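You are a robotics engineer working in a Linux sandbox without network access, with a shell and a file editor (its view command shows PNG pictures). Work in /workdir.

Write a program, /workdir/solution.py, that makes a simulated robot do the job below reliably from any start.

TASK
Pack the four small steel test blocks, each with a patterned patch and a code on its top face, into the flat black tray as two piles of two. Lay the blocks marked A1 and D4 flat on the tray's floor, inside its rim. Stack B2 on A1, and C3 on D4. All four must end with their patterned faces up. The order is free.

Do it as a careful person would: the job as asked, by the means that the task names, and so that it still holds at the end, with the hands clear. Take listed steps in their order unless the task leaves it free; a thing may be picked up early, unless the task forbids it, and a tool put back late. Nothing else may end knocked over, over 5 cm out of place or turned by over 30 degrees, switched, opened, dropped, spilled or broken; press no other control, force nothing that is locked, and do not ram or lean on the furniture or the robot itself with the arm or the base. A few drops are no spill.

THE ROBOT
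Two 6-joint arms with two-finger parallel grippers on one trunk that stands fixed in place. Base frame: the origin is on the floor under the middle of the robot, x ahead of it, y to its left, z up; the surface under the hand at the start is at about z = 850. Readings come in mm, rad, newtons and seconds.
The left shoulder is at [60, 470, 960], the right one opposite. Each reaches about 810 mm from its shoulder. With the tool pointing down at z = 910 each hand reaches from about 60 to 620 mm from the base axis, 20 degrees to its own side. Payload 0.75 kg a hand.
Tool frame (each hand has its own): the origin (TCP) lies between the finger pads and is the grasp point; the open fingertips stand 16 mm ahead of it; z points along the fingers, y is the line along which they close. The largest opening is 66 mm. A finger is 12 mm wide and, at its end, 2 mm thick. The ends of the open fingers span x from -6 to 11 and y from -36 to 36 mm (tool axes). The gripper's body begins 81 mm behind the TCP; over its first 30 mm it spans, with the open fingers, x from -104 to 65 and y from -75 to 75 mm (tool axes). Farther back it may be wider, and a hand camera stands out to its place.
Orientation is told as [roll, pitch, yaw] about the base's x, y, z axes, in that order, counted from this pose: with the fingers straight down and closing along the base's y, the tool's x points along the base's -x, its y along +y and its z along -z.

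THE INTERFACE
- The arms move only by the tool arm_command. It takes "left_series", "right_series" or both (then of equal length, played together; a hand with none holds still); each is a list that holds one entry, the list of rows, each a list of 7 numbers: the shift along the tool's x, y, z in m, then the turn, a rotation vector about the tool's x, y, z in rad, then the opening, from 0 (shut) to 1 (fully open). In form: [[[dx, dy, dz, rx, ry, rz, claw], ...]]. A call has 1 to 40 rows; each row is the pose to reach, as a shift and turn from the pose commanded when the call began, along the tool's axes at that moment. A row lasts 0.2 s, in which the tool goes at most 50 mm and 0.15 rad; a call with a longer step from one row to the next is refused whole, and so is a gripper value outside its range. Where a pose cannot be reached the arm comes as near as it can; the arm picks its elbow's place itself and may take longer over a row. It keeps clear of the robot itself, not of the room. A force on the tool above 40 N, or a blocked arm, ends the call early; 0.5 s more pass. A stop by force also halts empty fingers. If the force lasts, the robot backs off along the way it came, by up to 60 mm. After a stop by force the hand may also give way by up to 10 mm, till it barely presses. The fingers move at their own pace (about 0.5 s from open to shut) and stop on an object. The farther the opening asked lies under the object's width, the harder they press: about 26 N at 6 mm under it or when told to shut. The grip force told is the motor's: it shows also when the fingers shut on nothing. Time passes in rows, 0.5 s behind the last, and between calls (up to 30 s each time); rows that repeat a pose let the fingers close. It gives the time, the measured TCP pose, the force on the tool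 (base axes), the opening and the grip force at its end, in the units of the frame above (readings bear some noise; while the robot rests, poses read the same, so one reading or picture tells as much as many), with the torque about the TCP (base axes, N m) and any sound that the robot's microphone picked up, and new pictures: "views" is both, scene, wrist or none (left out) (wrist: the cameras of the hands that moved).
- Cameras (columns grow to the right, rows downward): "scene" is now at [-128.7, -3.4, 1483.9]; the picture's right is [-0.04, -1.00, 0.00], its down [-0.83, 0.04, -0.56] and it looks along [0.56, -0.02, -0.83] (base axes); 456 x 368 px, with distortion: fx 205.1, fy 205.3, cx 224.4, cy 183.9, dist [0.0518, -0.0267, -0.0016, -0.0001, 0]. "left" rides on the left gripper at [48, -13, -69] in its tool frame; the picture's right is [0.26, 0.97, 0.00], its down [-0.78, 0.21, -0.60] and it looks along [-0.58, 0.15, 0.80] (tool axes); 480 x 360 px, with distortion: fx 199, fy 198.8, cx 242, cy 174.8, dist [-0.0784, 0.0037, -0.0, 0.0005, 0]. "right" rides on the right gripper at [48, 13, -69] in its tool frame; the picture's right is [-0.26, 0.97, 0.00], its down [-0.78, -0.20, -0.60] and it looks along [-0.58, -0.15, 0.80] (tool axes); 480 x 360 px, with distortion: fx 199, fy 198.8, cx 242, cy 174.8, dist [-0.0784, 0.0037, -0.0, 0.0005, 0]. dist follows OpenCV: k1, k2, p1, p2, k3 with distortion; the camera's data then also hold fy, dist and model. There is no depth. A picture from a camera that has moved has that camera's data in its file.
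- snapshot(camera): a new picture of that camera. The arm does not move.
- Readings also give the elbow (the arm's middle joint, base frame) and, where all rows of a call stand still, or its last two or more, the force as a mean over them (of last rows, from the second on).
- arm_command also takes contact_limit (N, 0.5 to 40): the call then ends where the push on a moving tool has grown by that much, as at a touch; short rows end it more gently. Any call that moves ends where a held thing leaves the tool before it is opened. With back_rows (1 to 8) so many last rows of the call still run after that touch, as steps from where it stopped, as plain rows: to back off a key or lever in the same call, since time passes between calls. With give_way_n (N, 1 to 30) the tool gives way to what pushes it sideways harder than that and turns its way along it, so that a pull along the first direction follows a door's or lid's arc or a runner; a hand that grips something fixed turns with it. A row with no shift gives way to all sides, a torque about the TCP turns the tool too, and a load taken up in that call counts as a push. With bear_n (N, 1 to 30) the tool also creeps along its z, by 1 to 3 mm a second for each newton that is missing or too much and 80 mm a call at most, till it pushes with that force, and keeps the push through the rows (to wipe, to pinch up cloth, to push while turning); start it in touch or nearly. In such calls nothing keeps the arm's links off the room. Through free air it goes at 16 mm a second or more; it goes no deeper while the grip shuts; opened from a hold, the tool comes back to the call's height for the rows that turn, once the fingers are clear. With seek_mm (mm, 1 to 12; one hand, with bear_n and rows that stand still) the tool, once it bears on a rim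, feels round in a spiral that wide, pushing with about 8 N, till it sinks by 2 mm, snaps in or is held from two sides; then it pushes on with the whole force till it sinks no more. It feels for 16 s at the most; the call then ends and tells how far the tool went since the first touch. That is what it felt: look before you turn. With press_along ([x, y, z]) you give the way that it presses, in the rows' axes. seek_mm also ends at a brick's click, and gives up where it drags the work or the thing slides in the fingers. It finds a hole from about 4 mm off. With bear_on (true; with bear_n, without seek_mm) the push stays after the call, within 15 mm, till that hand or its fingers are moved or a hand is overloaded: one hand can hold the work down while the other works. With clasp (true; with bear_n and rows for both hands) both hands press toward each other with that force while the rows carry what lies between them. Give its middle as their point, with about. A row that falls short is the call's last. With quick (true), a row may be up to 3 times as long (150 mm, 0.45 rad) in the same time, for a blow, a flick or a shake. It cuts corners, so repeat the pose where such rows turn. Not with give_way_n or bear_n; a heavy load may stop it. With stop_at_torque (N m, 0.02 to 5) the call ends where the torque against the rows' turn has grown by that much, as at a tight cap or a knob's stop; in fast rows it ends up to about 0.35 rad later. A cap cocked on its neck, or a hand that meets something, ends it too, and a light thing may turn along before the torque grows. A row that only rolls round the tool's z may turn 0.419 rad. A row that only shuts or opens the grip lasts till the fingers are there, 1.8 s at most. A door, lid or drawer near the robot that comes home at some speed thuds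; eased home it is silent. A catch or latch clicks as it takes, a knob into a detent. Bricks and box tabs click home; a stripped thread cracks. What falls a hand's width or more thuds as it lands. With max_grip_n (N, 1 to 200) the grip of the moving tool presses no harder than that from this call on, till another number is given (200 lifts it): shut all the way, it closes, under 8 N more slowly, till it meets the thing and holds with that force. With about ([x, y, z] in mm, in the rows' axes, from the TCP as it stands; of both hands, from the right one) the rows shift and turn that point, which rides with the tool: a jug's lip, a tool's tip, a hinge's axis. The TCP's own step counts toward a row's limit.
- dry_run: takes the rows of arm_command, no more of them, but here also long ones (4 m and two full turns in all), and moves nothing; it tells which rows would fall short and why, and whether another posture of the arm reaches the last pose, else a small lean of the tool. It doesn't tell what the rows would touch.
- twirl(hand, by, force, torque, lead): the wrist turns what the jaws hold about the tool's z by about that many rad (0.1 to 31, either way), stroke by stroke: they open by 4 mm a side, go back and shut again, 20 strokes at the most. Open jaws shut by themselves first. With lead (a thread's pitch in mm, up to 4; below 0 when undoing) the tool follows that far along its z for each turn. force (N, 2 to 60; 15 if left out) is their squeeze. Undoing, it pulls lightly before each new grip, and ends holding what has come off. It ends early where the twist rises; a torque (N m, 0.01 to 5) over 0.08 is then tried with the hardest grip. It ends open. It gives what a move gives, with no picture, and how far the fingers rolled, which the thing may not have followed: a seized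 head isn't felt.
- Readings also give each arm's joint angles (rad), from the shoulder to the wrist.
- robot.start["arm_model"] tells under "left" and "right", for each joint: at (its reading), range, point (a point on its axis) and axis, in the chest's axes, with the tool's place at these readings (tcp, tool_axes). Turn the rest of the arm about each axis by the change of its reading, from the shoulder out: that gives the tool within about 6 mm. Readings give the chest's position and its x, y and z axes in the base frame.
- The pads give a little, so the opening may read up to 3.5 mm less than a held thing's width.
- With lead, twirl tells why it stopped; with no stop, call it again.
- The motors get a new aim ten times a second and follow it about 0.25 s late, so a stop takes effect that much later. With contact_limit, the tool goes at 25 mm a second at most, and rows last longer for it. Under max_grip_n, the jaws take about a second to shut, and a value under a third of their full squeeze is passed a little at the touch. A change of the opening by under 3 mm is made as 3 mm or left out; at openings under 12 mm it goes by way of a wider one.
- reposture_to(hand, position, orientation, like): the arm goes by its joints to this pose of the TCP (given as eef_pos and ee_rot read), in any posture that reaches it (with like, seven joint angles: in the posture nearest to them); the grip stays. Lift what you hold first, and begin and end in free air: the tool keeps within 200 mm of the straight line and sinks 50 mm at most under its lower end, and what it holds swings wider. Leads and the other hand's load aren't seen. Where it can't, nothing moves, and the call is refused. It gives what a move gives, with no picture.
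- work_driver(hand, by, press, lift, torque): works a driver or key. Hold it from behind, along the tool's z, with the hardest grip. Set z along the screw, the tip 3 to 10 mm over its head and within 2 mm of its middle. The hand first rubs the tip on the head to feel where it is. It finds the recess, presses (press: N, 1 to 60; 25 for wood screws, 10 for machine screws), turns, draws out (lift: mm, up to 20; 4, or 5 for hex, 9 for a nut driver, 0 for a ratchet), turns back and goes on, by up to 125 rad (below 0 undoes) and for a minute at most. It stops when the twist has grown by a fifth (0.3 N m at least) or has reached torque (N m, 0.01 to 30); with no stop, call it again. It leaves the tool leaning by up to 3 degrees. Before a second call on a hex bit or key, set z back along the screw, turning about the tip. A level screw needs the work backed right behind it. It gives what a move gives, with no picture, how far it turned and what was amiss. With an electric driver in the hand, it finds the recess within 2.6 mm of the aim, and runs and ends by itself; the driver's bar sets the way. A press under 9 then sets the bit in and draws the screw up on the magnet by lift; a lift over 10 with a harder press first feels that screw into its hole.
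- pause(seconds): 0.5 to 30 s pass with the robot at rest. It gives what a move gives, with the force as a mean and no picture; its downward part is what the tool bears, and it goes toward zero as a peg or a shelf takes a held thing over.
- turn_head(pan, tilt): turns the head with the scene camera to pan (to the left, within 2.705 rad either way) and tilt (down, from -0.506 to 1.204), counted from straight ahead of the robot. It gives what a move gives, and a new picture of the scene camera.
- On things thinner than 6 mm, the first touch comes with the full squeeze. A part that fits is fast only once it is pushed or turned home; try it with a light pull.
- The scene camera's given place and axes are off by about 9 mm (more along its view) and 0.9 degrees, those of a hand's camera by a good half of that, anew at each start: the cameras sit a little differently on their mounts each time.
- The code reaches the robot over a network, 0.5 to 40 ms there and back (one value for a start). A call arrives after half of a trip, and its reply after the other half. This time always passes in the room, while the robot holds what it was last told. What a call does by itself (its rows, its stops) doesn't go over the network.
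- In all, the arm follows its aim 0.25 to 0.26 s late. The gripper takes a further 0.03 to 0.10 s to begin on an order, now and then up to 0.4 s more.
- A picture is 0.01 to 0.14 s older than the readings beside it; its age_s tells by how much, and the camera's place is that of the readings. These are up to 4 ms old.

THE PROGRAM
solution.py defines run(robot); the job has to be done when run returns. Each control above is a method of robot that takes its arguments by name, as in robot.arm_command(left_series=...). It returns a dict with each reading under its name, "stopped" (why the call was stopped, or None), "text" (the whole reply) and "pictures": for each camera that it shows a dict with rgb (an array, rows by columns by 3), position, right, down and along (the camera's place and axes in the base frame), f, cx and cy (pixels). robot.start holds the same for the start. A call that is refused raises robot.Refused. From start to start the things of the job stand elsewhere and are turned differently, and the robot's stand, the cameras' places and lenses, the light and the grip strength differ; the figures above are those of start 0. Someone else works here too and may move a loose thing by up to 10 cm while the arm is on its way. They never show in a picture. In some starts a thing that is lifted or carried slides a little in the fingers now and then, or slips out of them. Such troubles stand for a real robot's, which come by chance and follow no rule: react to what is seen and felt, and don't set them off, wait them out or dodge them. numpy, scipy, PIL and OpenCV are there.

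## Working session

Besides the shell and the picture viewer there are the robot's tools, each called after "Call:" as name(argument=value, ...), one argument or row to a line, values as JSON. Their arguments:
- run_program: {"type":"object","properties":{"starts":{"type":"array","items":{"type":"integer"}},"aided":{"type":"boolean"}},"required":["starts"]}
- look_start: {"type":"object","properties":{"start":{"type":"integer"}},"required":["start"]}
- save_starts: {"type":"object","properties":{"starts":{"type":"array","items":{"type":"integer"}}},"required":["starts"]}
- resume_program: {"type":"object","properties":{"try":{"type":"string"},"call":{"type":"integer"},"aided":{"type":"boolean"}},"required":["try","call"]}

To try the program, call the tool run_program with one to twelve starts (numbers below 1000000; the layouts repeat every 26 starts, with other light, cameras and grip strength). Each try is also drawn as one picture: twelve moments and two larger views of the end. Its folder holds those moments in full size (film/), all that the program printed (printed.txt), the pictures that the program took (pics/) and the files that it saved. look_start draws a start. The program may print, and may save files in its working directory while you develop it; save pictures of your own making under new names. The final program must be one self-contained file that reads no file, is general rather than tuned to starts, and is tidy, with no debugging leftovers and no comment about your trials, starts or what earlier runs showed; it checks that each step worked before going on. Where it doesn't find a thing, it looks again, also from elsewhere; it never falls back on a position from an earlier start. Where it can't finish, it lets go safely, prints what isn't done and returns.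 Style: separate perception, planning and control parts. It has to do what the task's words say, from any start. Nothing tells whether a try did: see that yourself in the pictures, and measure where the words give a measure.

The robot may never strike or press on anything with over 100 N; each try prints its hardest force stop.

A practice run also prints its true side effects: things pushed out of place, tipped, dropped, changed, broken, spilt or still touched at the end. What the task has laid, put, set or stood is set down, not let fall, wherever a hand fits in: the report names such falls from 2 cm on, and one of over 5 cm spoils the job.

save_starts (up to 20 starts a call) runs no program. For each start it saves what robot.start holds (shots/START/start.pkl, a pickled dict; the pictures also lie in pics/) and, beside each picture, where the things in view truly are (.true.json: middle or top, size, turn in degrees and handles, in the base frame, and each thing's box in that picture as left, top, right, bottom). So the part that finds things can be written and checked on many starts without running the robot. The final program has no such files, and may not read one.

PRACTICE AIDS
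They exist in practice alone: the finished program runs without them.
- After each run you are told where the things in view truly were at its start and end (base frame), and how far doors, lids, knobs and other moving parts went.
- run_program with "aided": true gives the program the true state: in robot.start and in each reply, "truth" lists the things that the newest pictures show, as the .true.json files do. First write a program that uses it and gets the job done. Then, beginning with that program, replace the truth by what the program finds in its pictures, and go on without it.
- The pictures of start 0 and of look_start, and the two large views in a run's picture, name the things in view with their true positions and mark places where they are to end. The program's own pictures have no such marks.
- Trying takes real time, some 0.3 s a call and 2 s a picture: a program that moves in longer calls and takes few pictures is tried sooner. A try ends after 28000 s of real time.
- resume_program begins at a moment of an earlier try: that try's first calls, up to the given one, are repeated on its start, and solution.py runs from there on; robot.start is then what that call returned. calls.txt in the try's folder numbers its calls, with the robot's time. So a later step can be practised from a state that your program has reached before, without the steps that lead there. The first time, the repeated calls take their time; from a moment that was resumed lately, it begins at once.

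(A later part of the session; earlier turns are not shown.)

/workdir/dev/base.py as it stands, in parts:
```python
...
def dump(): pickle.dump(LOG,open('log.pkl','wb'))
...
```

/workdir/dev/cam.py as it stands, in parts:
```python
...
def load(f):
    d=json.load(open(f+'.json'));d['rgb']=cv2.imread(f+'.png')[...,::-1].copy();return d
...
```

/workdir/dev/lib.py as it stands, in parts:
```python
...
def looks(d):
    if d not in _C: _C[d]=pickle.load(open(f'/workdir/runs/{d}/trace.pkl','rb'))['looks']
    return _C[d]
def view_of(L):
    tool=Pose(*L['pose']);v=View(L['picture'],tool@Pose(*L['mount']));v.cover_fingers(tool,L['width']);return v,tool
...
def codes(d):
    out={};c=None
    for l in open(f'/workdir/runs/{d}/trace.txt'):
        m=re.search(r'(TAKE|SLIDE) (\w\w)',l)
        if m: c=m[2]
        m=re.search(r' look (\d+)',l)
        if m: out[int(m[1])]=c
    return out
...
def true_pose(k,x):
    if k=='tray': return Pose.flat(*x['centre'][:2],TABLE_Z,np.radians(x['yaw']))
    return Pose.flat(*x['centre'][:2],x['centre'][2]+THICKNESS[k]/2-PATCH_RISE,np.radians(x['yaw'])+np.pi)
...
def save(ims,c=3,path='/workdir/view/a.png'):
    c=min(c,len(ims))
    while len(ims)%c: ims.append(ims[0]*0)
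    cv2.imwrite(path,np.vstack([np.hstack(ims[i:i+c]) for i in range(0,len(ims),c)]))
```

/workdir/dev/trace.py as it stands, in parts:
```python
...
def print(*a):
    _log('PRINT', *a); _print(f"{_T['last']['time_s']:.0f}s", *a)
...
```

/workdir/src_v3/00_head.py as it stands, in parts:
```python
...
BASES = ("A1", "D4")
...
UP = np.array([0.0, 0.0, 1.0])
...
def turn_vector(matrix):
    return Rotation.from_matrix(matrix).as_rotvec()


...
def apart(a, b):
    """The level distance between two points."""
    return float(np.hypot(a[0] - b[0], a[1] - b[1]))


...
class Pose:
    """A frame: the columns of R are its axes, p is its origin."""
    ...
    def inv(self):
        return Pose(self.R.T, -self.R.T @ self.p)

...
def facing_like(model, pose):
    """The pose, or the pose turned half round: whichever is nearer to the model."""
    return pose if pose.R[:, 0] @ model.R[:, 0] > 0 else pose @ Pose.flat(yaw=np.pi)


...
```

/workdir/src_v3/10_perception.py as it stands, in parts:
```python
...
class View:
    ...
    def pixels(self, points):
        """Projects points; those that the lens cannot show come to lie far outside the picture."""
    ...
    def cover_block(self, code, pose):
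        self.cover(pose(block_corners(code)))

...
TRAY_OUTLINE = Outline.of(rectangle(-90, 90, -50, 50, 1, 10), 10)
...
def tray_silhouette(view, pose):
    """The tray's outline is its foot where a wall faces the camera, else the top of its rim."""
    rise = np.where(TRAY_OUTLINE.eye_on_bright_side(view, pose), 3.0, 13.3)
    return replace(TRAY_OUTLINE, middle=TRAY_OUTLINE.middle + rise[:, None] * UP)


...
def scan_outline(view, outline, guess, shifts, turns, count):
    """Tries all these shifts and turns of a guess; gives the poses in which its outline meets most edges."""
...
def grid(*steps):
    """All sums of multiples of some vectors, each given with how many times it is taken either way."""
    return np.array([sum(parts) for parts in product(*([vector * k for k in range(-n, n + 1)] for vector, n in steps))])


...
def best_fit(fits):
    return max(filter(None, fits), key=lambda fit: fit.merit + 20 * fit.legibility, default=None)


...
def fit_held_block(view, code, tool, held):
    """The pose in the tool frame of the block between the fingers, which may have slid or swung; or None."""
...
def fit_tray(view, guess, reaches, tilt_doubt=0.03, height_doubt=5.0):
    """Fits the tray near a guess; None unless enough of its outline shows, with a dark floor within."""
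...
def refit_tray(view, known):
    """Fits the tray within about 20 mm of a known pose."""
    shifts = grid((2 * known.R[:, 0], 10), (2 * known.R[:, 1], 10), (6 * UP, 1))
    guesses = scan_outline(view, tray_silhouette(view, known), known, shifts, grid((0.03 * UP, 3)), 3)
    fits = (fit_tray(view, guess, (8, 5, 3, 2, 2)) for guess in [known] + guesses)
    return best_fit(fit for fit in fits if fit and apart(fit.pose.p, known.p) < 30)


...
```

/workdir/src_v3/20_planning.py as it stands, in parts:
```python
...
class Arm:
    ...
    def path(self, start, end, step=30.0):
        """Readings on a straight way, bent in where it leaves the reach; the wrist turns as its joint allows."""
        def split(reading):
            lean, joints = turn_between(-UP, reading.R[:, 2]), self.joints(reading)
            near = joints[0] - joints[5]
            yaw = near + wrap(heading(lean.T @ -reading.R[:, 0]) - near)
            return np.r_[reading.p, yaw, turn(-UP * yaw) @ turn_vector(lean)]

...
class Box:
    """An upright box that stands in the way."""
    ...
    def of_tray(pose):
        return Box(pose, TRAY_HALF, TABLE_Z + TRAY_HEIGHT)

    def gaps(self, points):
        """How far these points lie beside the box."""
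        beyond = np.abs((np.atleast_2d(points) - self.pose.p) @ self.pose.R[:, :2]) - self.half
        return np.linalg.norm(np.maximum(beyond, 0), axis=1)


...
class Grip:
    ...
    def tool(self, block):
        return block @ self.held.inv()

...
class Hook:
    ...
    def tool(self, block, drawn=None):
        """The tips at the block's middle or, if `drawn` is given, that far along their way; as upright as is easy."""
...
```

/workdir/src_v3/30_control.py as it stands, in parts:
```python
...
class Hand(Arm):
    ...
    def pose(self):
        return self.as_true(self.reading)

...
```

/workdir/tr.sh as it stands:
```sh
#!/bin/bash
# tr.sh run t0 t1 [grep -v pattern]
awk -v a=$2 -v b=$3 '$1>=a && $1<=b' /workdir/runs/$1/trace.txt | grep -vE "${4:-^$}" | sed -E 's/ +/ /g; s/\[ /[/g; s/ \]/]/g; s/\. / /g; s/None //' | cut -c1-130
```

```bash
cd /workdir && ./tr.sh 015_start2 109 186 "crept"
```

```text
 109.0 look 17 r [381.1 -110.8 988.8] 
 109.0 block C3 [570.6 -136.6 856.1] y-170.6 t0.8 view 1.00 agr 1.00 r ([572.0, -150.0, 857.0], 8.0, 0)
 109.0 block D4 [372.3 -112.9 871.1] y111.3 t1.1 view 1.00 agr 1.00 r ([378.0, -120.0, 862.0], -70.0, 0)
 109.0 tray [411.9 -100.6 852.2] y21.3 t1.7 view 0.94 agr 0.96 ([419.0, -108.0, 857.0], 20.0, 0)
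 109.0 level by [0.7 -1.6] -3.3 now [-0.8 3 0.] -1.2
 109.0 PLACED D4 True off [2.9 1.9 -0.8] y0.0 t1.2 ([378.0, -120.0, 862.0], -70.0, 0)
 109.0 TAKE A1 right lean 30 [386.6 69.3 862.5] y80.8 t0.0
 112.8 move r [378.9 22.1 960.3] err [-2.3 -1.5 -5.6] [-1 0.4 0.1] span 516 F 5 Fz 5
 113.5 look 18 r [376.8 20.9 954.2] 
 113.5 block A1 [390.5 85.6 864.9] y84.8 t1.7 view 1.00 agr 0.94 r ([389.0, 79.0, 857.0], -96.0, 0)
 113.5 level by [-0.4 1.6] -1.5 now [0.3 4.2 0.] -2.8
 113.5 PRINT A1 lies otherwise than planned for
 113.5 TAKE A1 right lean 40 [388 84.9 862.5] y84.7 t0.0
 117.5 move r [382.2 22.6 964.9] err [1 1.1 0.8] [0 0.1 -0.5] span 493 F 23 Fz -0
 118.3 look 19 r [383.5 23.6 966.] 
 118.3 block A1 [392.7 80.6 862.9] y83.5 t0.9 view 1.00 agr 0.94 r ([389.0, 79.0, 857.0], -96.0, 0)
 118.3 level by [0.7 0.5] -1.1 now [1.1 3.9 0.1] -3.8
 120.7 move r [389 58 918.9] err [-0.8 -1.3 -3.5] [-0.3 -0.2 -0.2] span 508 F 20 Fz 1
 121.4 look 20 r [388.1 57.1 915.5] 
 121.4 block A1 [391.5 81.8 863.4] y83.6 t0.3 view 1.00 agr 0.92 r ([389.0, 79.0, 857.0], -96.0, 0)
 121.4 level by [0.3 -0.1] -1.0 now [1.2 3.6 0.1] -4.8
 123.4 move r [391 77.3 882.1] err [-0 1.4 -0.8] [-0.1 -0.2 0.1] span 522 F 20 Fz 3
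 124.2 move r [391 77.3 872.1] err [-1 0.2 -2.5] [0 0 0.] span 519 F 7 Fz 6
 125.0 move r [391 77.3 872.1] err [0.2 -1.3 -2.] [-0.4 0 -0.1] span 519 F 6 Fz -5
 125.8 move r [391 77.3 872.1] err [1.7 0.2 2.1] [0.1 -0.1 -0.1] span 521 F 8 Fz -6
 127.2 taken [392 78.1 875.5] 39.7 22.8 ([389.0, 79.0, 857.0], -95.0, 0)
 127.2 LINEUP A1 [452.9 -84.3 865.5] y111.3 t0.0
 128.2 move r L [392 78.2 904.1] err [0.3 0.9 3.7] [0.2 -0.6 0.1] span 526 F 11 Fz -11
 130.3 move r L [455.8 -113.9 909.1] err [1.7 0.4 2.4] [-0 -0.7 0.3] span 504 F 21 Fz -2
 131.0 look 21 r [457.7 -113.9 911.4] 
 131.0 held [2.5 -0.2 0.7] [-0.4 0.8 0.3]
 131.0 tray [418.5 -95 847.9] y18.5 t0.1 view 0.54 agr 0.85 ([419.0, -108.0, 857.0], 20.0, 0)
 131.0 level by [0.1 0.1] 2.0 now [1.3 3.6 0.1] -2.8
 131.0 SET A1 final [456.3 -82.2 865.5] y108.5 t0.0 tool [457.2 -85.6 877.2]
 132.6 move r L [457.2 -85.6 897.2] err [-0.6 0.5 2.6] [0.3 -0.2 -0.2] span 505 F 18 Fz -1
 133.5 move r L [457.2 -85.6 882.2] err [-0.9 -1.1 -2.7] [-0.1 0.1 0.2] span 503 F 5 Fz 2
 134.2 move r Lo [457.2 -85.6 879.7] err [-0.4 -0.9 -2.5] [0.1 0.1 0.1] span 503 F 5 Fz 4
 135.0 move r Lo [457.2 -85.6 877.2] err [-0.2 -0.4 -0.2] [0.3 0.1 0.] span 503 F 5 Fz 5
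 135.7 move r Lo [457.2 -85.6 874.7] err [-0.2 -0.1 2.5] [0.3 0.2 0.] span 503 F 8 Fz 6
 136.4 move r Lo [457.2 -85.6 872.2] err [0 -0.1 4.9] [0.7 0.2 -0.2] span 502 F 11 Fz 10
 136.4 letgo at [457.2 -85.7 877.1]
 139.2 move r [464.8 -107.7 903.9] err [-2.1 -1.3 -3.] [-0.4 0.9 -0.1] span 501 F 9 Fz -8
 140.3 move r [479.7 -155.2 959.9] err [0.3 0 -0.5] [0.2 0.3 -0.] span 510 F 9 Fz -8
 141.0 look 22 r [480.1 -155.3 960.] 
 141.0 block D4 [381.3 -115.7 869.3] y108.6 t0.5 view 1.00 agr 1.00 r ([379.0, -120.0, 862.0], -70.0, 0)
 141.0 block A1 [455.7 -79.8 865.5] y108.4 t1.2 view 1.00 agr 0.92 r ([452.0, -85.0, 861.0], -70.0, 0)
 141.0 block C3 [575.7 -147.5 860.8] y-173.6 t0.6 view 0.77 agr 0.95 r ([572.0, -150.0, 857.0], 8.0, 0)
 141.0 tray [422.6 -104.2 850.7] y18.5 t0.4 view 0.56 agr 0.93 ([419.0, -108.0, 857.0], 20.0, 0)
 141.0 level by [-0.4 -0.1] -0.2 now [0.9 3.8 0.1] -3.0
 141.0 PLACED A1 False off [12.8 0.9 -0.8] y-0.1 t0.7 ([452.0, -85.0, 861.0], -70.0, 0)
 141.0 TAKE A1 right lean 10 [455.9 -80.5 864.7] y108.4 t0.7
 145.1 move r [460.9 -95.2 962.3] err [-0.5 -1.3 -4.] [-0 0.3 -0.2] span 557 F 26 Fz -6
 145.8 look 23 r [460.8 -96.5 958.5] 
 145.8 block A1 [448 -76.1 863.9] y110.8 t1.3 view 1.00 agr 1.00 r ([452.0, -85.0, 861.0], -70.0, 0)
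 145.8 block D4 [374.8 -113.7 868.8] y111.1 t1.5 view 1.00 agr 1.00 r ([379.0, -120.0, 862.0], -70.0, 0)
 145.8 tray [415.3 -100.7 849.8] y21.1 t1.3 view 0.60 agr 0.97 ([419.0, -108.0, 857.0], 20.0, 0)
 145.8 level by [-0.3 -1.3] 1.1 now [-0.2 3 0.] -1.9
 149.0 move r [451.3 -80.6 903.3] err [-1.5 0.1 -2.2] [-0.2 0.7 0.1] span 545 F 8 Fz 6
 149.7 look 24 r [449.8 -80.4 900.5] 
 149.7 block A1 [451 -76.8 864.8] y110.6 t0.7 view 1.00 agr 1.00 r ([452.0, -85.0, 861.0], -70.0, 0)
 149.7 tray [419.1 -96.5 848.9] y20.8 t2.2 view 0.38 agr 0.89 ([419.0, -108.0, 857.0], 20.0, 0)
 149.7 level by [0.5 -2.2] 2.4 now [-1.4 1.2 0.] 0.5
 149.7 PRINT A1 lies otherwise than planned for
 149.7 TAKE B2 right lean 20 [545.6 -215.6 864.5] y172.3 t0.0
 152.7 move r [450.9 -86.7 937.3] err [0.9 -1.5 2.3] [-0.1 -0.2 -0.3] span 552 F 8 Fz -8
 153.4 move r [451.8 -88.2 939.6] err [0.3 0.2 1.2] [0.1 -0.1 -0.] span 552 F 10 Fz -10
 158.3 move r [514.3 -211.4 956.9] err [-0.6 0.6 -1.] [-0.1 0.4 -0.1] span 502 F 18 Fz -3
 159.0 look 25 r [514 -210.9 956.] 
 159.0 block B2 [547.9 -215.6 863.6] y172.3 t1.5 view 1.00 agr 1.00 r ([547.0, -223.0, 858.0], -10.0, 0)
 159.0 block C3 [570.1 -140.1 863.7] y-170.2 t1.4 view 0.83 agr 1.00 r ([572.0, -150.0, 857.0], 8.0, 0)
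 159.0 level by [-0.2 1.5] 1.7 now [-0.8 2.5 0.] 2.2
 161.7 move r [534.6 -214.4 900.5] err [-1.3 -0.5 -1.5] [0.1 0.4 -0.2] span 493 F 6 Fz 6
 162.4 look 26 r [533.6 -215 897.4] 
 162.4 block B2 [545.9 -217.1 865.9] y172.3 t0.5 view 1.00 agr 1.00 r ([547.0, -223.0, 858.0], -10.0, 0)
 162.4 level by [-0.4 -0.] -1.4 now [-1.2 2.7 0.] 0.8
 164.5 move r [545.2 -217.3 882.4] err [-0.3 1.9 0.] [0.5 0.4 -0.1] span 497 F 18 Fz 2
 165.2 move r [545.2 -217.3 872.4] err [0.7 0.4 -1.] [0.2 -0 -0.1] span 494 F 8 Fz 7
 166.6 taken [546.2 -217.8 871.] 39.7 23.1 ([547.0, -223.0, 858.0], -10.0, 0)
 166.6 LINEUP B2 [452.3 -76.5 883.3] y-69.4 t0.0
 168.0 move r L [546.2 -217.8 904.4] err [-0.6 2.4 0.1] [1 -0 -0.3] span 501 F 13 Fz -12
 173.2 move r L [400.2 -96.9 909.4] err [0.3 1.2 4.9] [0.3 -0.4 0.4] span 489 F 20 Fz -4
 174.0 look 27 r [400.2 -95.2 914.7] 
 174.0 held [2.6 -0.3 3.6] [0.1 -1.7 0.1]
 174.0 refit A1 [454.4 -77.8 869.2] y109.5 t2.5 view 0.79 agr 1.00 ([452.0, -85.0, 861.0], -70.0, 0)
 174.0 tray [417.1 -99.3 853.3] y19.9 t3.8 view 0.46 agr 0.91 ([419.0, -108.0, 857.0], 20.0, 0)
 174.0 level by [-0 2.5] 0.3 now [0.6 4.3 0.1] 1.1
 174.0 SET B2 final [452.4 -77.8 883.3] y-70.4 t0.0 tool [451.9 -77.2 895.4]
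 176.7 move r L [451.9 -77.2 915.4] err [0.7 -1.4 -1.6] [-0.5 -0.1 -0.1] span 536 F 25 Fz -6
 177.7 move r L [451.9 -77.2 900.4] err [0.2 -0.7 -0.6] [-0 -0.3 -0.1] span 531 F 5 Fz 3
 178.4 move r Lo [451.9 -77.2 897.9] err [0.4 -0.5 -0.4] [0.1 -0.3 -0.] span 530 F 7 Fz 5
 179.1 move r Lo [451.9 -77.2 895.4] err [0.4 -0.4 2.] [0.2 -0.3 -0.] span 530 F 5 Fz 4
 179.8 move r Lo [451.9 -77.2 892.9] err [1.2 0.3 4.7] [0.6 -0.5 -0.] span 530 F 9 Fz 9
 179.8 letgo at [453.1 -76.9 897.6]
 182.6 move r [458.4 -85.8 935.3] err [1.8 -1 -0.7] [0 -0.1 -0.] span 538 F 9 Fz -8
 183.7 move r [465.5 -109 1006.3] err [1.9 -1.1 0.2] [-0 -0.3 0.1] span 556 F 9 Fz -9
 184.4 look 28 r [467.6 -110 1007.2] 
 184.4 block B2 [452.3 -75.1 882.8] y-70.7 t2.1 view 1.00 agr 0.98 r ([456.0, -84.0, 876.0], 109.0, 0)
 184.4 block D4 [374.7 -114.4 873.8] y110.5 t1.3 view 0.98 agr 0.98 r ([379.0, -120.0, 862.0], -70.0, 0)
 184.4 tray [415.6 -102.2 855.5] y20.7 t1.0 view 0.58 agr 0.89 ([419.0, -108.0, 857.0], 20.0, 0)
 184.4 level by [0.3 -0.9] -4.7 now [0.2 3.4 0.1] -3.6
 184.4 PLACED B2 False off [-5.3 7.2 -5.2] y-1.2 t1.9 ([456.0, -84.0, 876.0], 109.0, 0)
 184.4 TAKE C3 right lean 20 [568 -140.3 863.5] y-170.2 t0.0
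```

```bash
cd /workdir/dev && cat t21.py && cat lib.py && python3 t21.py 015_start2 21 22 24 28
```

```text
from lib import *
L=looks(sys.argv[1]);ims=[]
for n in map(int,sys.argv[2:]):
    l=L[n-1];im=cv2.cvtColor(l['picture']['rgb'],cv2.COLOR_RGB2BGR).copy()
    cv2.putText(im,str(n),(5,20),0,0.7,(0,255,255),2);ims.append(im)
save(ims)
import sys,pickle,re,time;sys.path.insert(0,'/workdir')
for f in('00_head','10_perception','20_planning'): exec(open(f'/workdir/src/{f}.py').read())
np.set_printoptions(precision=1,suppress=True,linewidth=170)
_C={}
def looks(d):
    if d not in _C: _C[d]=pickle.load(open(f'/workdir/runs/{d}/trace.pkl','rb'))['looks']
    return _C[d]
def view_of(L):
    tool=Pose(*L['pose']);v=View(L['picture'],tool@Pose(*L['mount']));v.cover_fingers(tool,L['width']);return v,tool
def draw(im,v,f,sil):
    O=sil(v,f.pose)
    for u,m,iv in zip(v.pixels(f.pose(O.middle)),f.matched,f.in_view):
        if np.abs(u).max()<2000: cv2.circle(im,tuple(np.round(u).astype(int)),1,(0,255,0) if m else (0,0,255) if iv else (255,128,0),-1)
def codes(d):
    out={};c=None
    for l in open(f'/workdir/runs/{d}/trace.txt'):
        m=re.search(r'(TAKE|SLIDE) (\w\w)',l)
        if m: c=m[2]
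        m=re.search(r' look (\d+)',l)
        if m: out[int(m[1])]=c
    return out
def nominal(code,held):
    gs=[g for g in grips(Scene([Arm('left')]),code)]
    return min(gs,key=lambda g:np.linalg.norm(turn_vector(g.held.R@held.R.T))).held
def true_pose(k,x):
    if k=='tray': return Pose.flat(*x['centre'][:2],TABLE_Z,np.radians(x['yaw']))
    return Pose.flat(*x['centre'][:2],x['centre'][2]+THICKNESS[k]/2-PATCH_RISE,np.radians(x['yaw'])+np.pi)
def st(t,f):
    if not f: return '---'
    s=t.step_to(f.pose);return f"{s[:3]} {np.degrees(s[3:])} v{f.in_view.mean():.2f} a{f.agreement:.2f} {f.code or ''}"
def save(ims,c=3,path='/workdir/view/a.png'):
    c=min(c,len(ims))
    while len(ims)%c: ims.append(ims[0]*0)
    cv2.imwrite(path,np.vstack([np.hstack(ims[i:i+c]) for i in range(0,len(ims),c)]))
```

View /workdir/view/a.png

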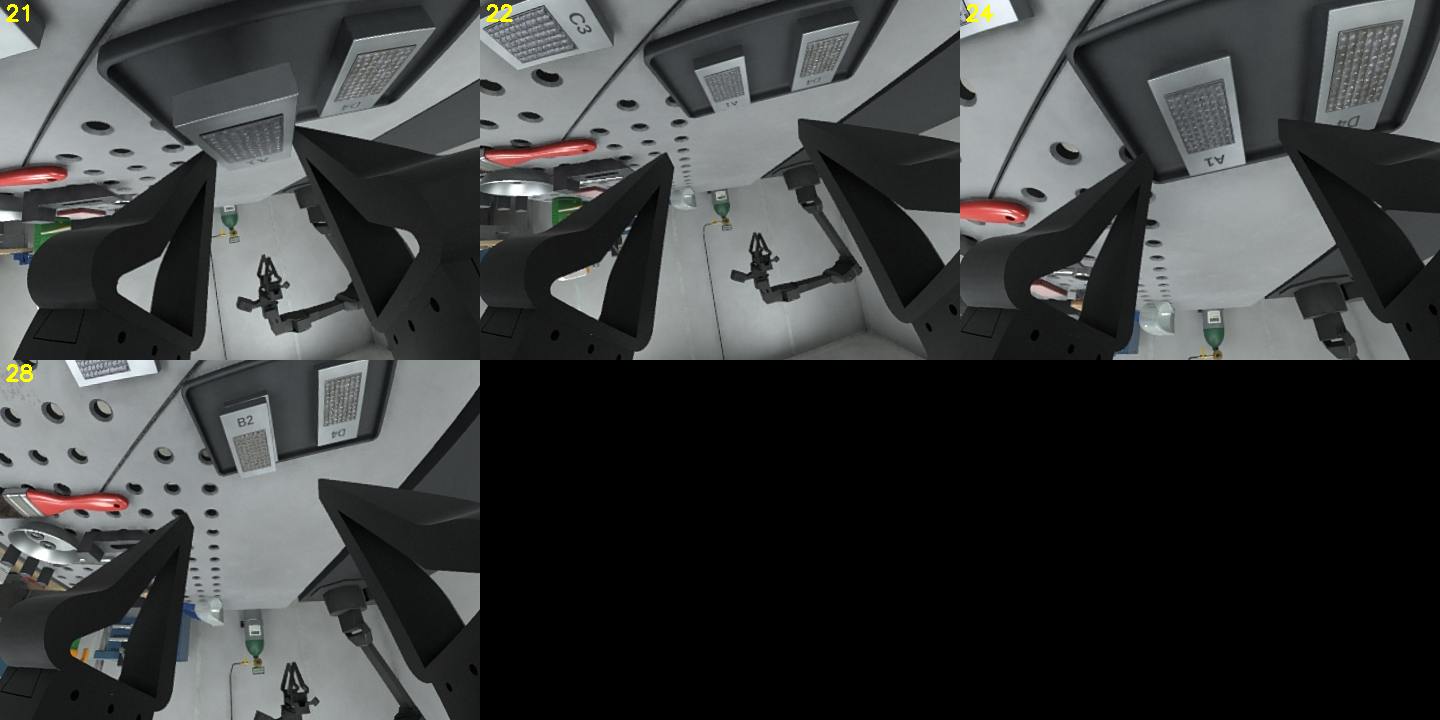

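```bash
cd /workdir/dev && cat > t30.py <<'E'
from lib import *
L=looks(sys.argv[1]);ims=[]
for n in map(int,sys.argv[2:]):
    l=L[n-1];v,tool=view_of(l);im=cv2.cvtColor(l['picture']['rgb'],cv2.COLOR_RGB2BGR).copy()
    if 'held' in l:
        c=codes(sys.argv[1])[n];h=fit_held_block(v,c,tool,Pose(*l['held'])) or Pose(*l['held']);v.cover_block(c,tool@h)
    known=Pose(*l['tray']);print('known',known.p,np.degrees(known.yaw))
    shifts = grid((2 * known.R[:, 0], 10), (2 * known.R[:, 1], 10), (6 * UP, 1))
    guesses = scan_outline(v, tray_silhouette(v, known), known, shifts, grid((0.03 * UP, 3)), 3)
    fits=[fit_tray(v, g, (8, 5, 3, 2, 2)) for g in [known] + guesses]
    for g,f in zip([known]+guesses,fits): print(g.p,'->',f and (f.pose.p,np.degrees(turn_vector(f.pose.R)),f.merit,f.agreement,np.bincount(TRAY_OUTLINE.edge[f.matched], minlength=4)))
    f=best_fit(fits)
    im[v.free==0]//=2
    im=cv2.resize(im,None,fx=2,fy=2,interpolation=cv2.INTER_CUBIC)
    O=tray_silhouette(v,f.pose)
    for u,m,iv in zip(2*v.pixels(f.pose(O.middle)),f.matched,f.in_view):
        if np.abs(u).max()<2000: cv2.circle(im,tuple(np.round(u).astype(int)),2,(0,255,0) if m else (0,0,255) if iv else (255,128,0),-1)
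    ims.append(im[:400])
save(ims,1)
E
python3 t30.py 015_start2 21 && cp ../view/a.png ../view/b.png && python3 t30.py 015_start11 13 14 15
```

```text
known [415.6 -98.8 850. ] 21.313940016223228
[415.6 -98.8 850. ] -> None
[419. -91. 844.] -> None
[415.3 -92.5 844. ] -> None
[ 420.8 -101.1  844. ] -> (array([ 422.3, -104.2,  847.8]), array([ 0.3,  0.5, 18.5]), np.float64(24.0), np.float64(0.9259259259259259), array([7, 7, 5, 6]))
known [ 387.5 -155.8  850. ] 27.79398805192475
[ 387.5 -155.8  850. ] -> (array([ 383. , -154.6,  847.1]), array([-1.4,  0.1, 28.1]), np.float64(25.0), np.float64(1.0), array([ 4,  5, 16,  0]))
[ 383.  -155.9  844. ] -> (array([ 382.5, -154.9,  846.2]), array([-1.1, -0.9, 28.1]), np.float64(25.0), np.float64(1.0), array([ 4,  5, 16,  0]))
[ 381.3 -156.8  850. ] -> (array([ 380.3, -156.1,  848.7]), array([-1.3, -0.3, 28.1]), np.float64(25.0), np.float64(1.0), array([ 4,  5, 16,  0]))
[ 377.7 -158.7  850. ] -> (array([ 380.3, -156.1,  848.7]), array([-1.3, -0.3, 28.1]), np.float64(25.0), np.float64(1.0), array([ 4,  5, 16,  0]))
known [ 382.8 -153.3  850. ] 28.121486467889007
[ 382.8 -153.3  850. ] -> (array([ 382.4, -154.7,  851.3]), array([-0.1,  0.1, 28.1]), np.float64(12.5), np.float64(0.9285714285714286), array([0, 4, 9, 0]))
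[ 383.6 -150.6  844. ] -> (array([ 384.6, -149.5,  845.2]), array([-0.3,  0. , 27.9]), np.float64(14.0), np.float64(0.8), array([ 0,  4, 12,  0]))
[ 378.3 -153.4  850. ] -> (array([ 380.8, -151.5,  851.3]), array([-0.2,  0.1, 27.9]), np.float64(13.0), np.float64(0.875), array([ 0,  3, 11,  0]))
[ 387.1 -148.7  844. ] -> (array([ 384.6, -149.5,  845.2]), array([-0.3,  0. , 27.9]), np.float64(14.0), np.float64(0.8), array([ 0,  4, 12,  0]))
known [ 384.6 -149.2  850. ] 27.895747695343413
[ 384.6 -149.2  850. ] -> (array([ 388.7, -150.4,  849.8]), array([ 0.2,  0. , 28.2]), np.float64(7.5), np.float64(0.75), array([0, 3, 0, 6]))
[ 378.5 -154.7  856. ] -> (array([ 380.3, -154.6,  857.8]), array([ 0.1, -0.1, 28.2]), np.float64(12.5), np.float64(0.9285714285714286), array([3, 2, 0, 8]))
[ 382.  -152.8  856. ] -> (array([ 380.4, -154.5,  857.8]), array([ 0.1, -0.1, 28.2]), np.float64(11.0), np.float64(0.8571428571428571), array([3, 2, 0, 7]))
[ 380.3 -158.2  856. ] -> None
```

View /workdir/view/b.png

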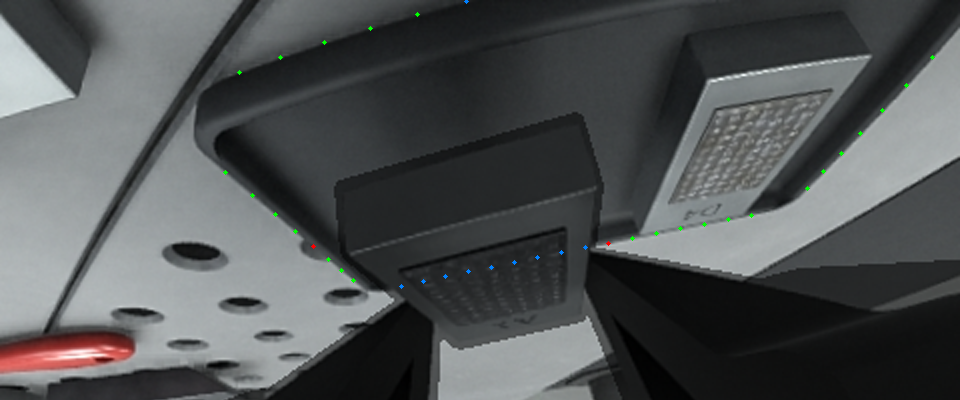

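View /workdir/view/a.png

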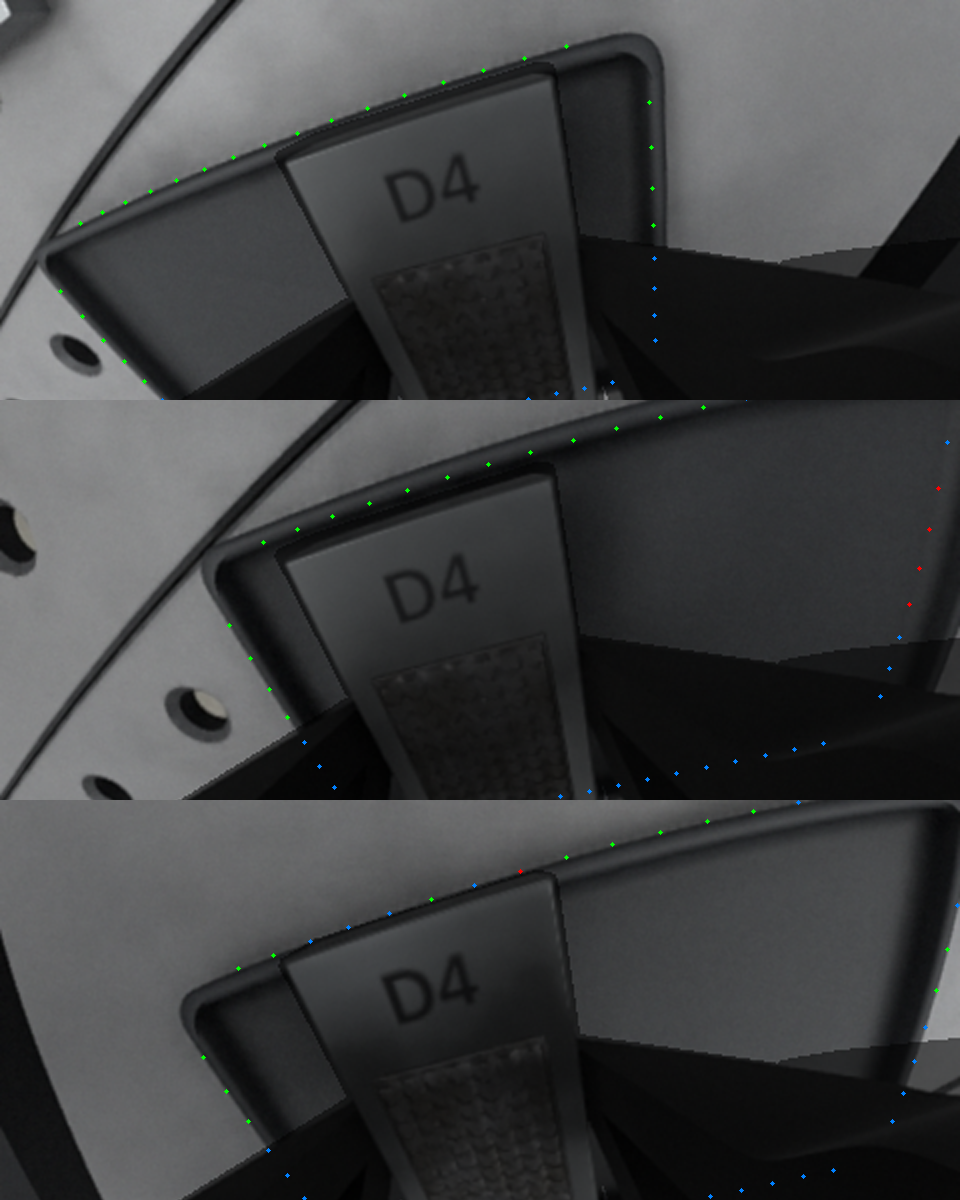

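```bash
cd /workdir && ls runs | tr '\n' ' '; echo; grep -hE "PLACED (A1|D4)" runs/01*/trace.txt | sed -E 's/ +/ /g; s/\[ /[/' | awk '{print $3,$4,$6,$7,$8,$9}' | grep -vE "\[-?[0-9]{2,3}\.[0-9]? -?[0-9]{2}" | column -c 200; cat dev/t23.py
```

```text
003_start0 004_start18 004_start2 004_start20 004_start3 004_start4 004_start9 005_start13 005_start6 006_start3 007_start3 008_start0 008_start18 008_start4 008_start9 009_start18 010_start18 011_start7 012_start7 013_start1 013_start18 014_start1 014_start11 014_start17 014_start19 014_start2 014_start4 015_start11 015_start17 015_start19 015_start2 
"""tray search statistics: true and false fits"""
from lib import *
import json,glob
def stats(v,f):
    fl,seen=v.plane(f.pose@Pose.flat(z=3),np.linspace(-75,75,16),np.linspace(-35,35,8))
    O=tray_silhouette(v,f.pose)
    out,s2=v.sample(v.pixels(f.pose(O.middle+8*O.bright))[:,None]);ref=np.median(out[s2])
    r=fl[seen]/ref
    return f"v{f.in_view.mean():.2f} a{f.agreement:.2f} d{f.distance:.0f} z{f.pose.p[2]-850:.0f} t{np.degrees(f.pose.tilt):.1f} floor "+(str(np.round(np.percentile(r,[10,50,75,90])*100)) if len(r) else '')+f" n{seen.sum()} out10 {np.percentile(out[s2]/ref,10):.2f}"
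def cands(v,c):
    gs=match_outline(v,TRAY_OUTLINE,TABLE_Z+10,c,300,4.0,np.pi,4)
    return [f for f in (fit_tray(v,laid_flat(p),(12,8,5,3,2,2),0.05,10.0) for p in gs) if f and f.in_view.mean()>.4]
def report(tag,v,c,truth):
    done=[]
    for f in cands(v,c):
        if any(apart(f.pose.p,p)<20 for p in done): continue
        done.append(f.pose.p)
        print('T' if apart(f.pose.p,truth)<45 else 'F',tag,f.pose.p[:2],stats(v,f),flush=True)
if sys.argv[1]=='shots':
  for s in range(26):
    S=pickle.load(open(f'/workdir/shots/{s}/start.pkl','rb'))
    T=json.load(open(f'/workdir/shots/{s}/pics/000_scene.true.json'));T=T['things'] if isinstance(T,dict) else T
    tr=[x for x in T if x['name']=='nozzle tray' and 'centre' in x];tr=tr[0]['centre'] if tr else [0,0]
    for side in('left','right'):
        p=S['pictures'][side];axes=Rotation.from_euler('xyz',S[f'{side}_ee_rot']).as_matrix()@FINGERS_DOWN;tool=Pose(axes,np.array(S[f'{side}_eef_pos'],float))
        m=tool.inv()@camera_pose(p);m=calibrate_mount(p,m,66.) or m
        v=View(p,tool@m);v.cover_fingers(tool,66.);report(f'{s}{side[0]}',v,tool.p+[100,0,0],tr)
else:
  for d in sys.argv[1:]:
    Ls=looks(d);tr=None
    for L in Ls:
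        if 'held' in L or L['n']<3: continue
        tr=next((M['truth']['tray']['centre'] for M in Ls[L['n']-1:] if 'tray' in M['truth']),[0,0])
        v,tool=view_of(L)
        if tool.p[2]<930: continue
        for k,x in L['truth'].items():
            if k!='tray': v.cover_block(k,true_pose(k,x))
        report(f"{d[4:]}#{L['n']}",v,L.get('spot',tool.p),tr)bash: column: command not found
```

```bash
cd /workdir && grep -E "PLACED (A1|D4)" runs/0{08,09,1}*/trace.txt | sed -E 's/runs.//; s/.trace.txt//; s/ +/ /g; s/\[ /[/' | sed -E 's/ y.*//' | paste - - - 
```

```text
008_start0: 41.4 PLACED D4 True off [-2.6 1.1 -0.7]	008_start0: 66.6 PLACED A1 True off [0.6 -0.4 -0.2]	008_start18: 44.3 PLACED A1 True off [3. 0.8 0.2]
008_start18: 102.2 PLACED D4 False off None ([345.0, -204.0, 858.0], 125.0, 0)	008_start18: 170.5 PLACED D4 True off [-1.9 0.6 -0.2]	008_start4: 60.7 PLACED D4 True off [2. -0.7 1. ]
008_start4: 92.0 PLACED A1 False off [-39.2 116.6 -3. ]	008_start4: 174.5 PLACED A1 True off [2.2 -1.7 0.6]	008_start4: 274.9 PLACED A1 False off [3.5 -18. 0.4]
008_start4: 297.9 PLACED A1 True off [1.1 -1.7 0.7]	008_start4: 350.7 PLACED A1 True off [0.8 -2.2 0.6]	008_start4: 417.9 PLACED A1 True off [1.9 -0.9 0.8]
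008_start9: 39.1 PLACED D4 True off [2.9 -1.4 2.1]	008_start9: 64.4 PLACED A1 True off [0. -0.7 0.9]	013_start1: 82.5 PLACED A1 False off [-154.3 -147.5 -3. ]
013_start1: 157.6 PLACED A1 False off [-132. -148.1 -3. ]	013_start1: 286.4 PLACED D4 True off [0.6 -0.9 1.1]	013_start1: 321.5 PLACED A1 False off [-212.9 -50.9 -3. ]
013_start1: 355.8 PLACED A1 True off [-6.6 4. 0.5]	013_start18: 53.1 PLACED A1 True off [0.9 0.4 0.1]	013_start18: 87.1 PLACED D4 True off [-0.5 -0.5 -0.4]
014_start1: 59.1 PLACED D4 True off [-0.1 0.8 0.2]	014_start1: 91.5 PLACED A1 True off [-0.6 2.3 1.1]	014_start11: 67.4 PLACED D4 True off [0.1 -0.7 -0.7]
014_start11: 120.1 PLACED A1 True off [5.1 1.5 0.3]	014_start17: 112.8 PLACED D4 False off [-0.3 -0.4 -2.1]	014_start17: 154.0 PLACED A1 True off [-5. -1.4 -1.1]
014_start19: 53.5 PLACED D4 True off [0.9 0.5 1.6]	014_start19: 87.3 PLACED A1 True off [0.4 -1.3 -0.1]	014_start2: 54.5 PLACED D4 True off [2.2 -2.5 -0.9]
014_start2: 88.6 PLACED A1 True off [7.5 0.6 -0.8]	014_start4: 76.0 PLACED D4 True off [5.6 -1. 0.6]	014_start4: 116.5 PLACED A1 False off [-31.5 115.7 -3. ]
014_start4: 148.7 PLACED A1 True off [0.9 0.3 1.5]	015_start11: 104.4 PLACED D4 True off [-1. 2.4 -0.1]	015_start11: 136.5 PLACED A1 True off [-0.7 -0.2 -0.8]
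015_start17: 134.3 PLACED D4 True off [4.7 0.7 -0.7]	015_start17: 174.0 PLACED A1 False off [-136.1 -24. -3. ]	015_start17: 205.8 PLACED A1 True off [-1.7 1.4 -0.5]
015_start19: 104.1 PLACED D4 True off [-0.6 0.5 0.9]	015_start19: 134.7 PLACED A1 True off [1.6 -0.9 -0.4]	015_start2: 109.0 PLACED D4 True off [2.9 1.9 -0.8]
015_start2: 141.0 PLACED A1 False off [12.8 0.9 -0.8]		
```

```bash
cd /workdir/dev && cat > t31.py <<'E'
"""tray refit with a held base block: error against the truth, relative to the held block"""
from lib import *
import glob,os
def cases():
    if os.path.exists('/tmp/tray_cases.pkl'): return pickle.load(open('/tmp/tray_cases.pkl','rb'))
    out=[]
    for d in sorted(os.listdir('/workdir/runs')):
        if int(d[:3])<8 or not os.path.exists(f'/workdir/runs/{d}/trace.pkl'): continue
        C=codes(d)
        for l in looks(d):
            c=C.get(l['n'])
            if 'held' not in l or 'tray' not in l or c not in l['truth'] or 'tray' not in l['truth']: continue
            v,tool=view_of(l);h=fit_held_block(v,c,tool,Pose(*l['held']))
            if h is None: continue
            l=dict(l,h=(h.R,h.p),code=c,run=d);out.append(l)
    pickle.dump(out,open('/tmp/tray_cases.pkl','wb'));return out
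def prepare(l):
    v,tool=view_of(l);c=l['code'];block=tool@Pose(*l['h']);v.cover_block(c,block)
    known=Pose(*l['tray']);T=facing_like(known,true_pose('tray',l['truth']['tray']))
    for k,x in l['truth'].items():
        if k not in('tray',c) and Box.of_tray(T).gaps(np.array(x['centre']))[0]==0: v.cover_block(k,known@T.inv()@true_pose(k,x))
    return v,known,block,T,true_pose(c,l['truth'][c])
def error(f,block,T,B):
    return (f.pose.inv()(block.p)-T.inv()(B.p))
if __name__=='__main__':
    E=[];t0=time.time()
    for l in cases():
        v,known,block,T,B=prepare(l)
        if apart(B.p,T.p)>110 or (l['code'] not in BASES and len(sys.argv)<2): continue
        f=refit_tray(v,known)
        e=error(f,block,T,B) if f else np.full(3,np.nan);E.append(e)
        if not np.abs(e).max()<3.5: print(l['run'],l['n'],l['code'],f'lean {np.degrees(Pose(*l["pose"]).tilt):.0f}',e,f and np.bincount(TRAY_OUTLINE.edge[f.matched], minlength=4),f and round(f.agreement,2))
    E=np.array(E);print(len(E),'none',np.isnan(E[:,0]).sum(),'rms',np.sqrt(np.nanmean(E**2,0)),'mean',np.nanmean(E,0),'max',np.nanmax(np.abs(E),0),f'{time.time()-t0:.0f}s')
E
time python3 t31.py
```

```text
008_start0 8 D4 lean 0 [ 3.5  2.3 -0.3] [ 4  6  0 14] 1.0
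008_start4 10 D4 lean 0 [2.1 4.2 0.1] [ 4  3  0 16] 1.0
008_start4 41 A1 lean 10 [nan nan nan] None None
008_start4 53 A1 lean 10 [nan nan nan] None None
008_start4 63 A1 lean 10 [nan nan nan] None None
008_start4 64 A1 lean 12 [nan nan nan] None None
013_start1 61 A1 lean 5 [1.8 3.6 2.5] [ 7  5  0 16] 1.0
014_start11 17 A1 lean 45 [nan nan nan] None None
014_start17 19 D4 lean 10 [ 0.4  3.5 -1.7] [4 2 0 8] 0.93
014_start17 24 A1 lean 40 [ 0.2 -6.9 -1.5] [5 6 0 7] 0.9
014_start2 14 A1 lean 30 [ 0.6 -7.8 -1. ] [ 8  5 13  0] 0.93
014_start4 10 D4 lean 0 [ 1.1  3.8 -0.2] [ 4  4  0 14] 1.0
015_start11 14 D4 lean 1 [-4.8 -4.5  7.8] [ 0  4 12  0] 0.8
015_start17 23 D4 lean 5 [nan nan nan] None None
015_start17 24 D4 lean 6 [nan nan nan] None None
015_start2 21 A1 lean 40 [ 0.5 -9.5 -0.8] [8 6 8 0] 0.85
45 none 7 rms [1.6 3.  2.1] mean [0.7 0.  0. ] max [4.8 9.5 7.8] 52s
real	0m52.971s
user	0m45.669s
sys	0m10.357s
```

```bash
cd /workdir/dev && cat > t32.py <<'E'
from t31 import *
want=[a.split(':') for a in sys.argv[1:]];ims=[]
for l in cases():
    if [l['run'],str(l['n'])] not in want: continue
    v,known,block,T,B=prepare(l);f=refit_tray(v,known)
    im=cv2.cvtColor(l['picture']['rgb'],cv2.COLOR_RGB2BGR).copy();im[v.free==0]=im[v.free==0]//2+[0,0,30]
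    im=cv2.resize(im,None,fx=1.5,fy=1.5,interpolation=cv2.INTER_CUBIC)
    if f:
        O=tray_silhouette(v,f.pose)
        for u,m,iv in zip(1.5*v.pixels(f.pose(O.middle)),f.matched,f.in_view):
            if np.abs(u).max()<2000: cv2.circle(im,tuple(np.round(u).astype(int)),2,(0,255,0) if m else (0,0,255) if iv else (255,128,0),-1)
    cv2.putText(im,f"{l['run']} {l['n']}",(5,320),0,0.6,(0,255,255),1);ims.append(im[:330])
save(ims,2)
E
python3 t32.py 014_start17:24 014_start2:14 015_start2:21 014_start11:17 015_start17:23 008_start4:41
```

```text
(no output)
```

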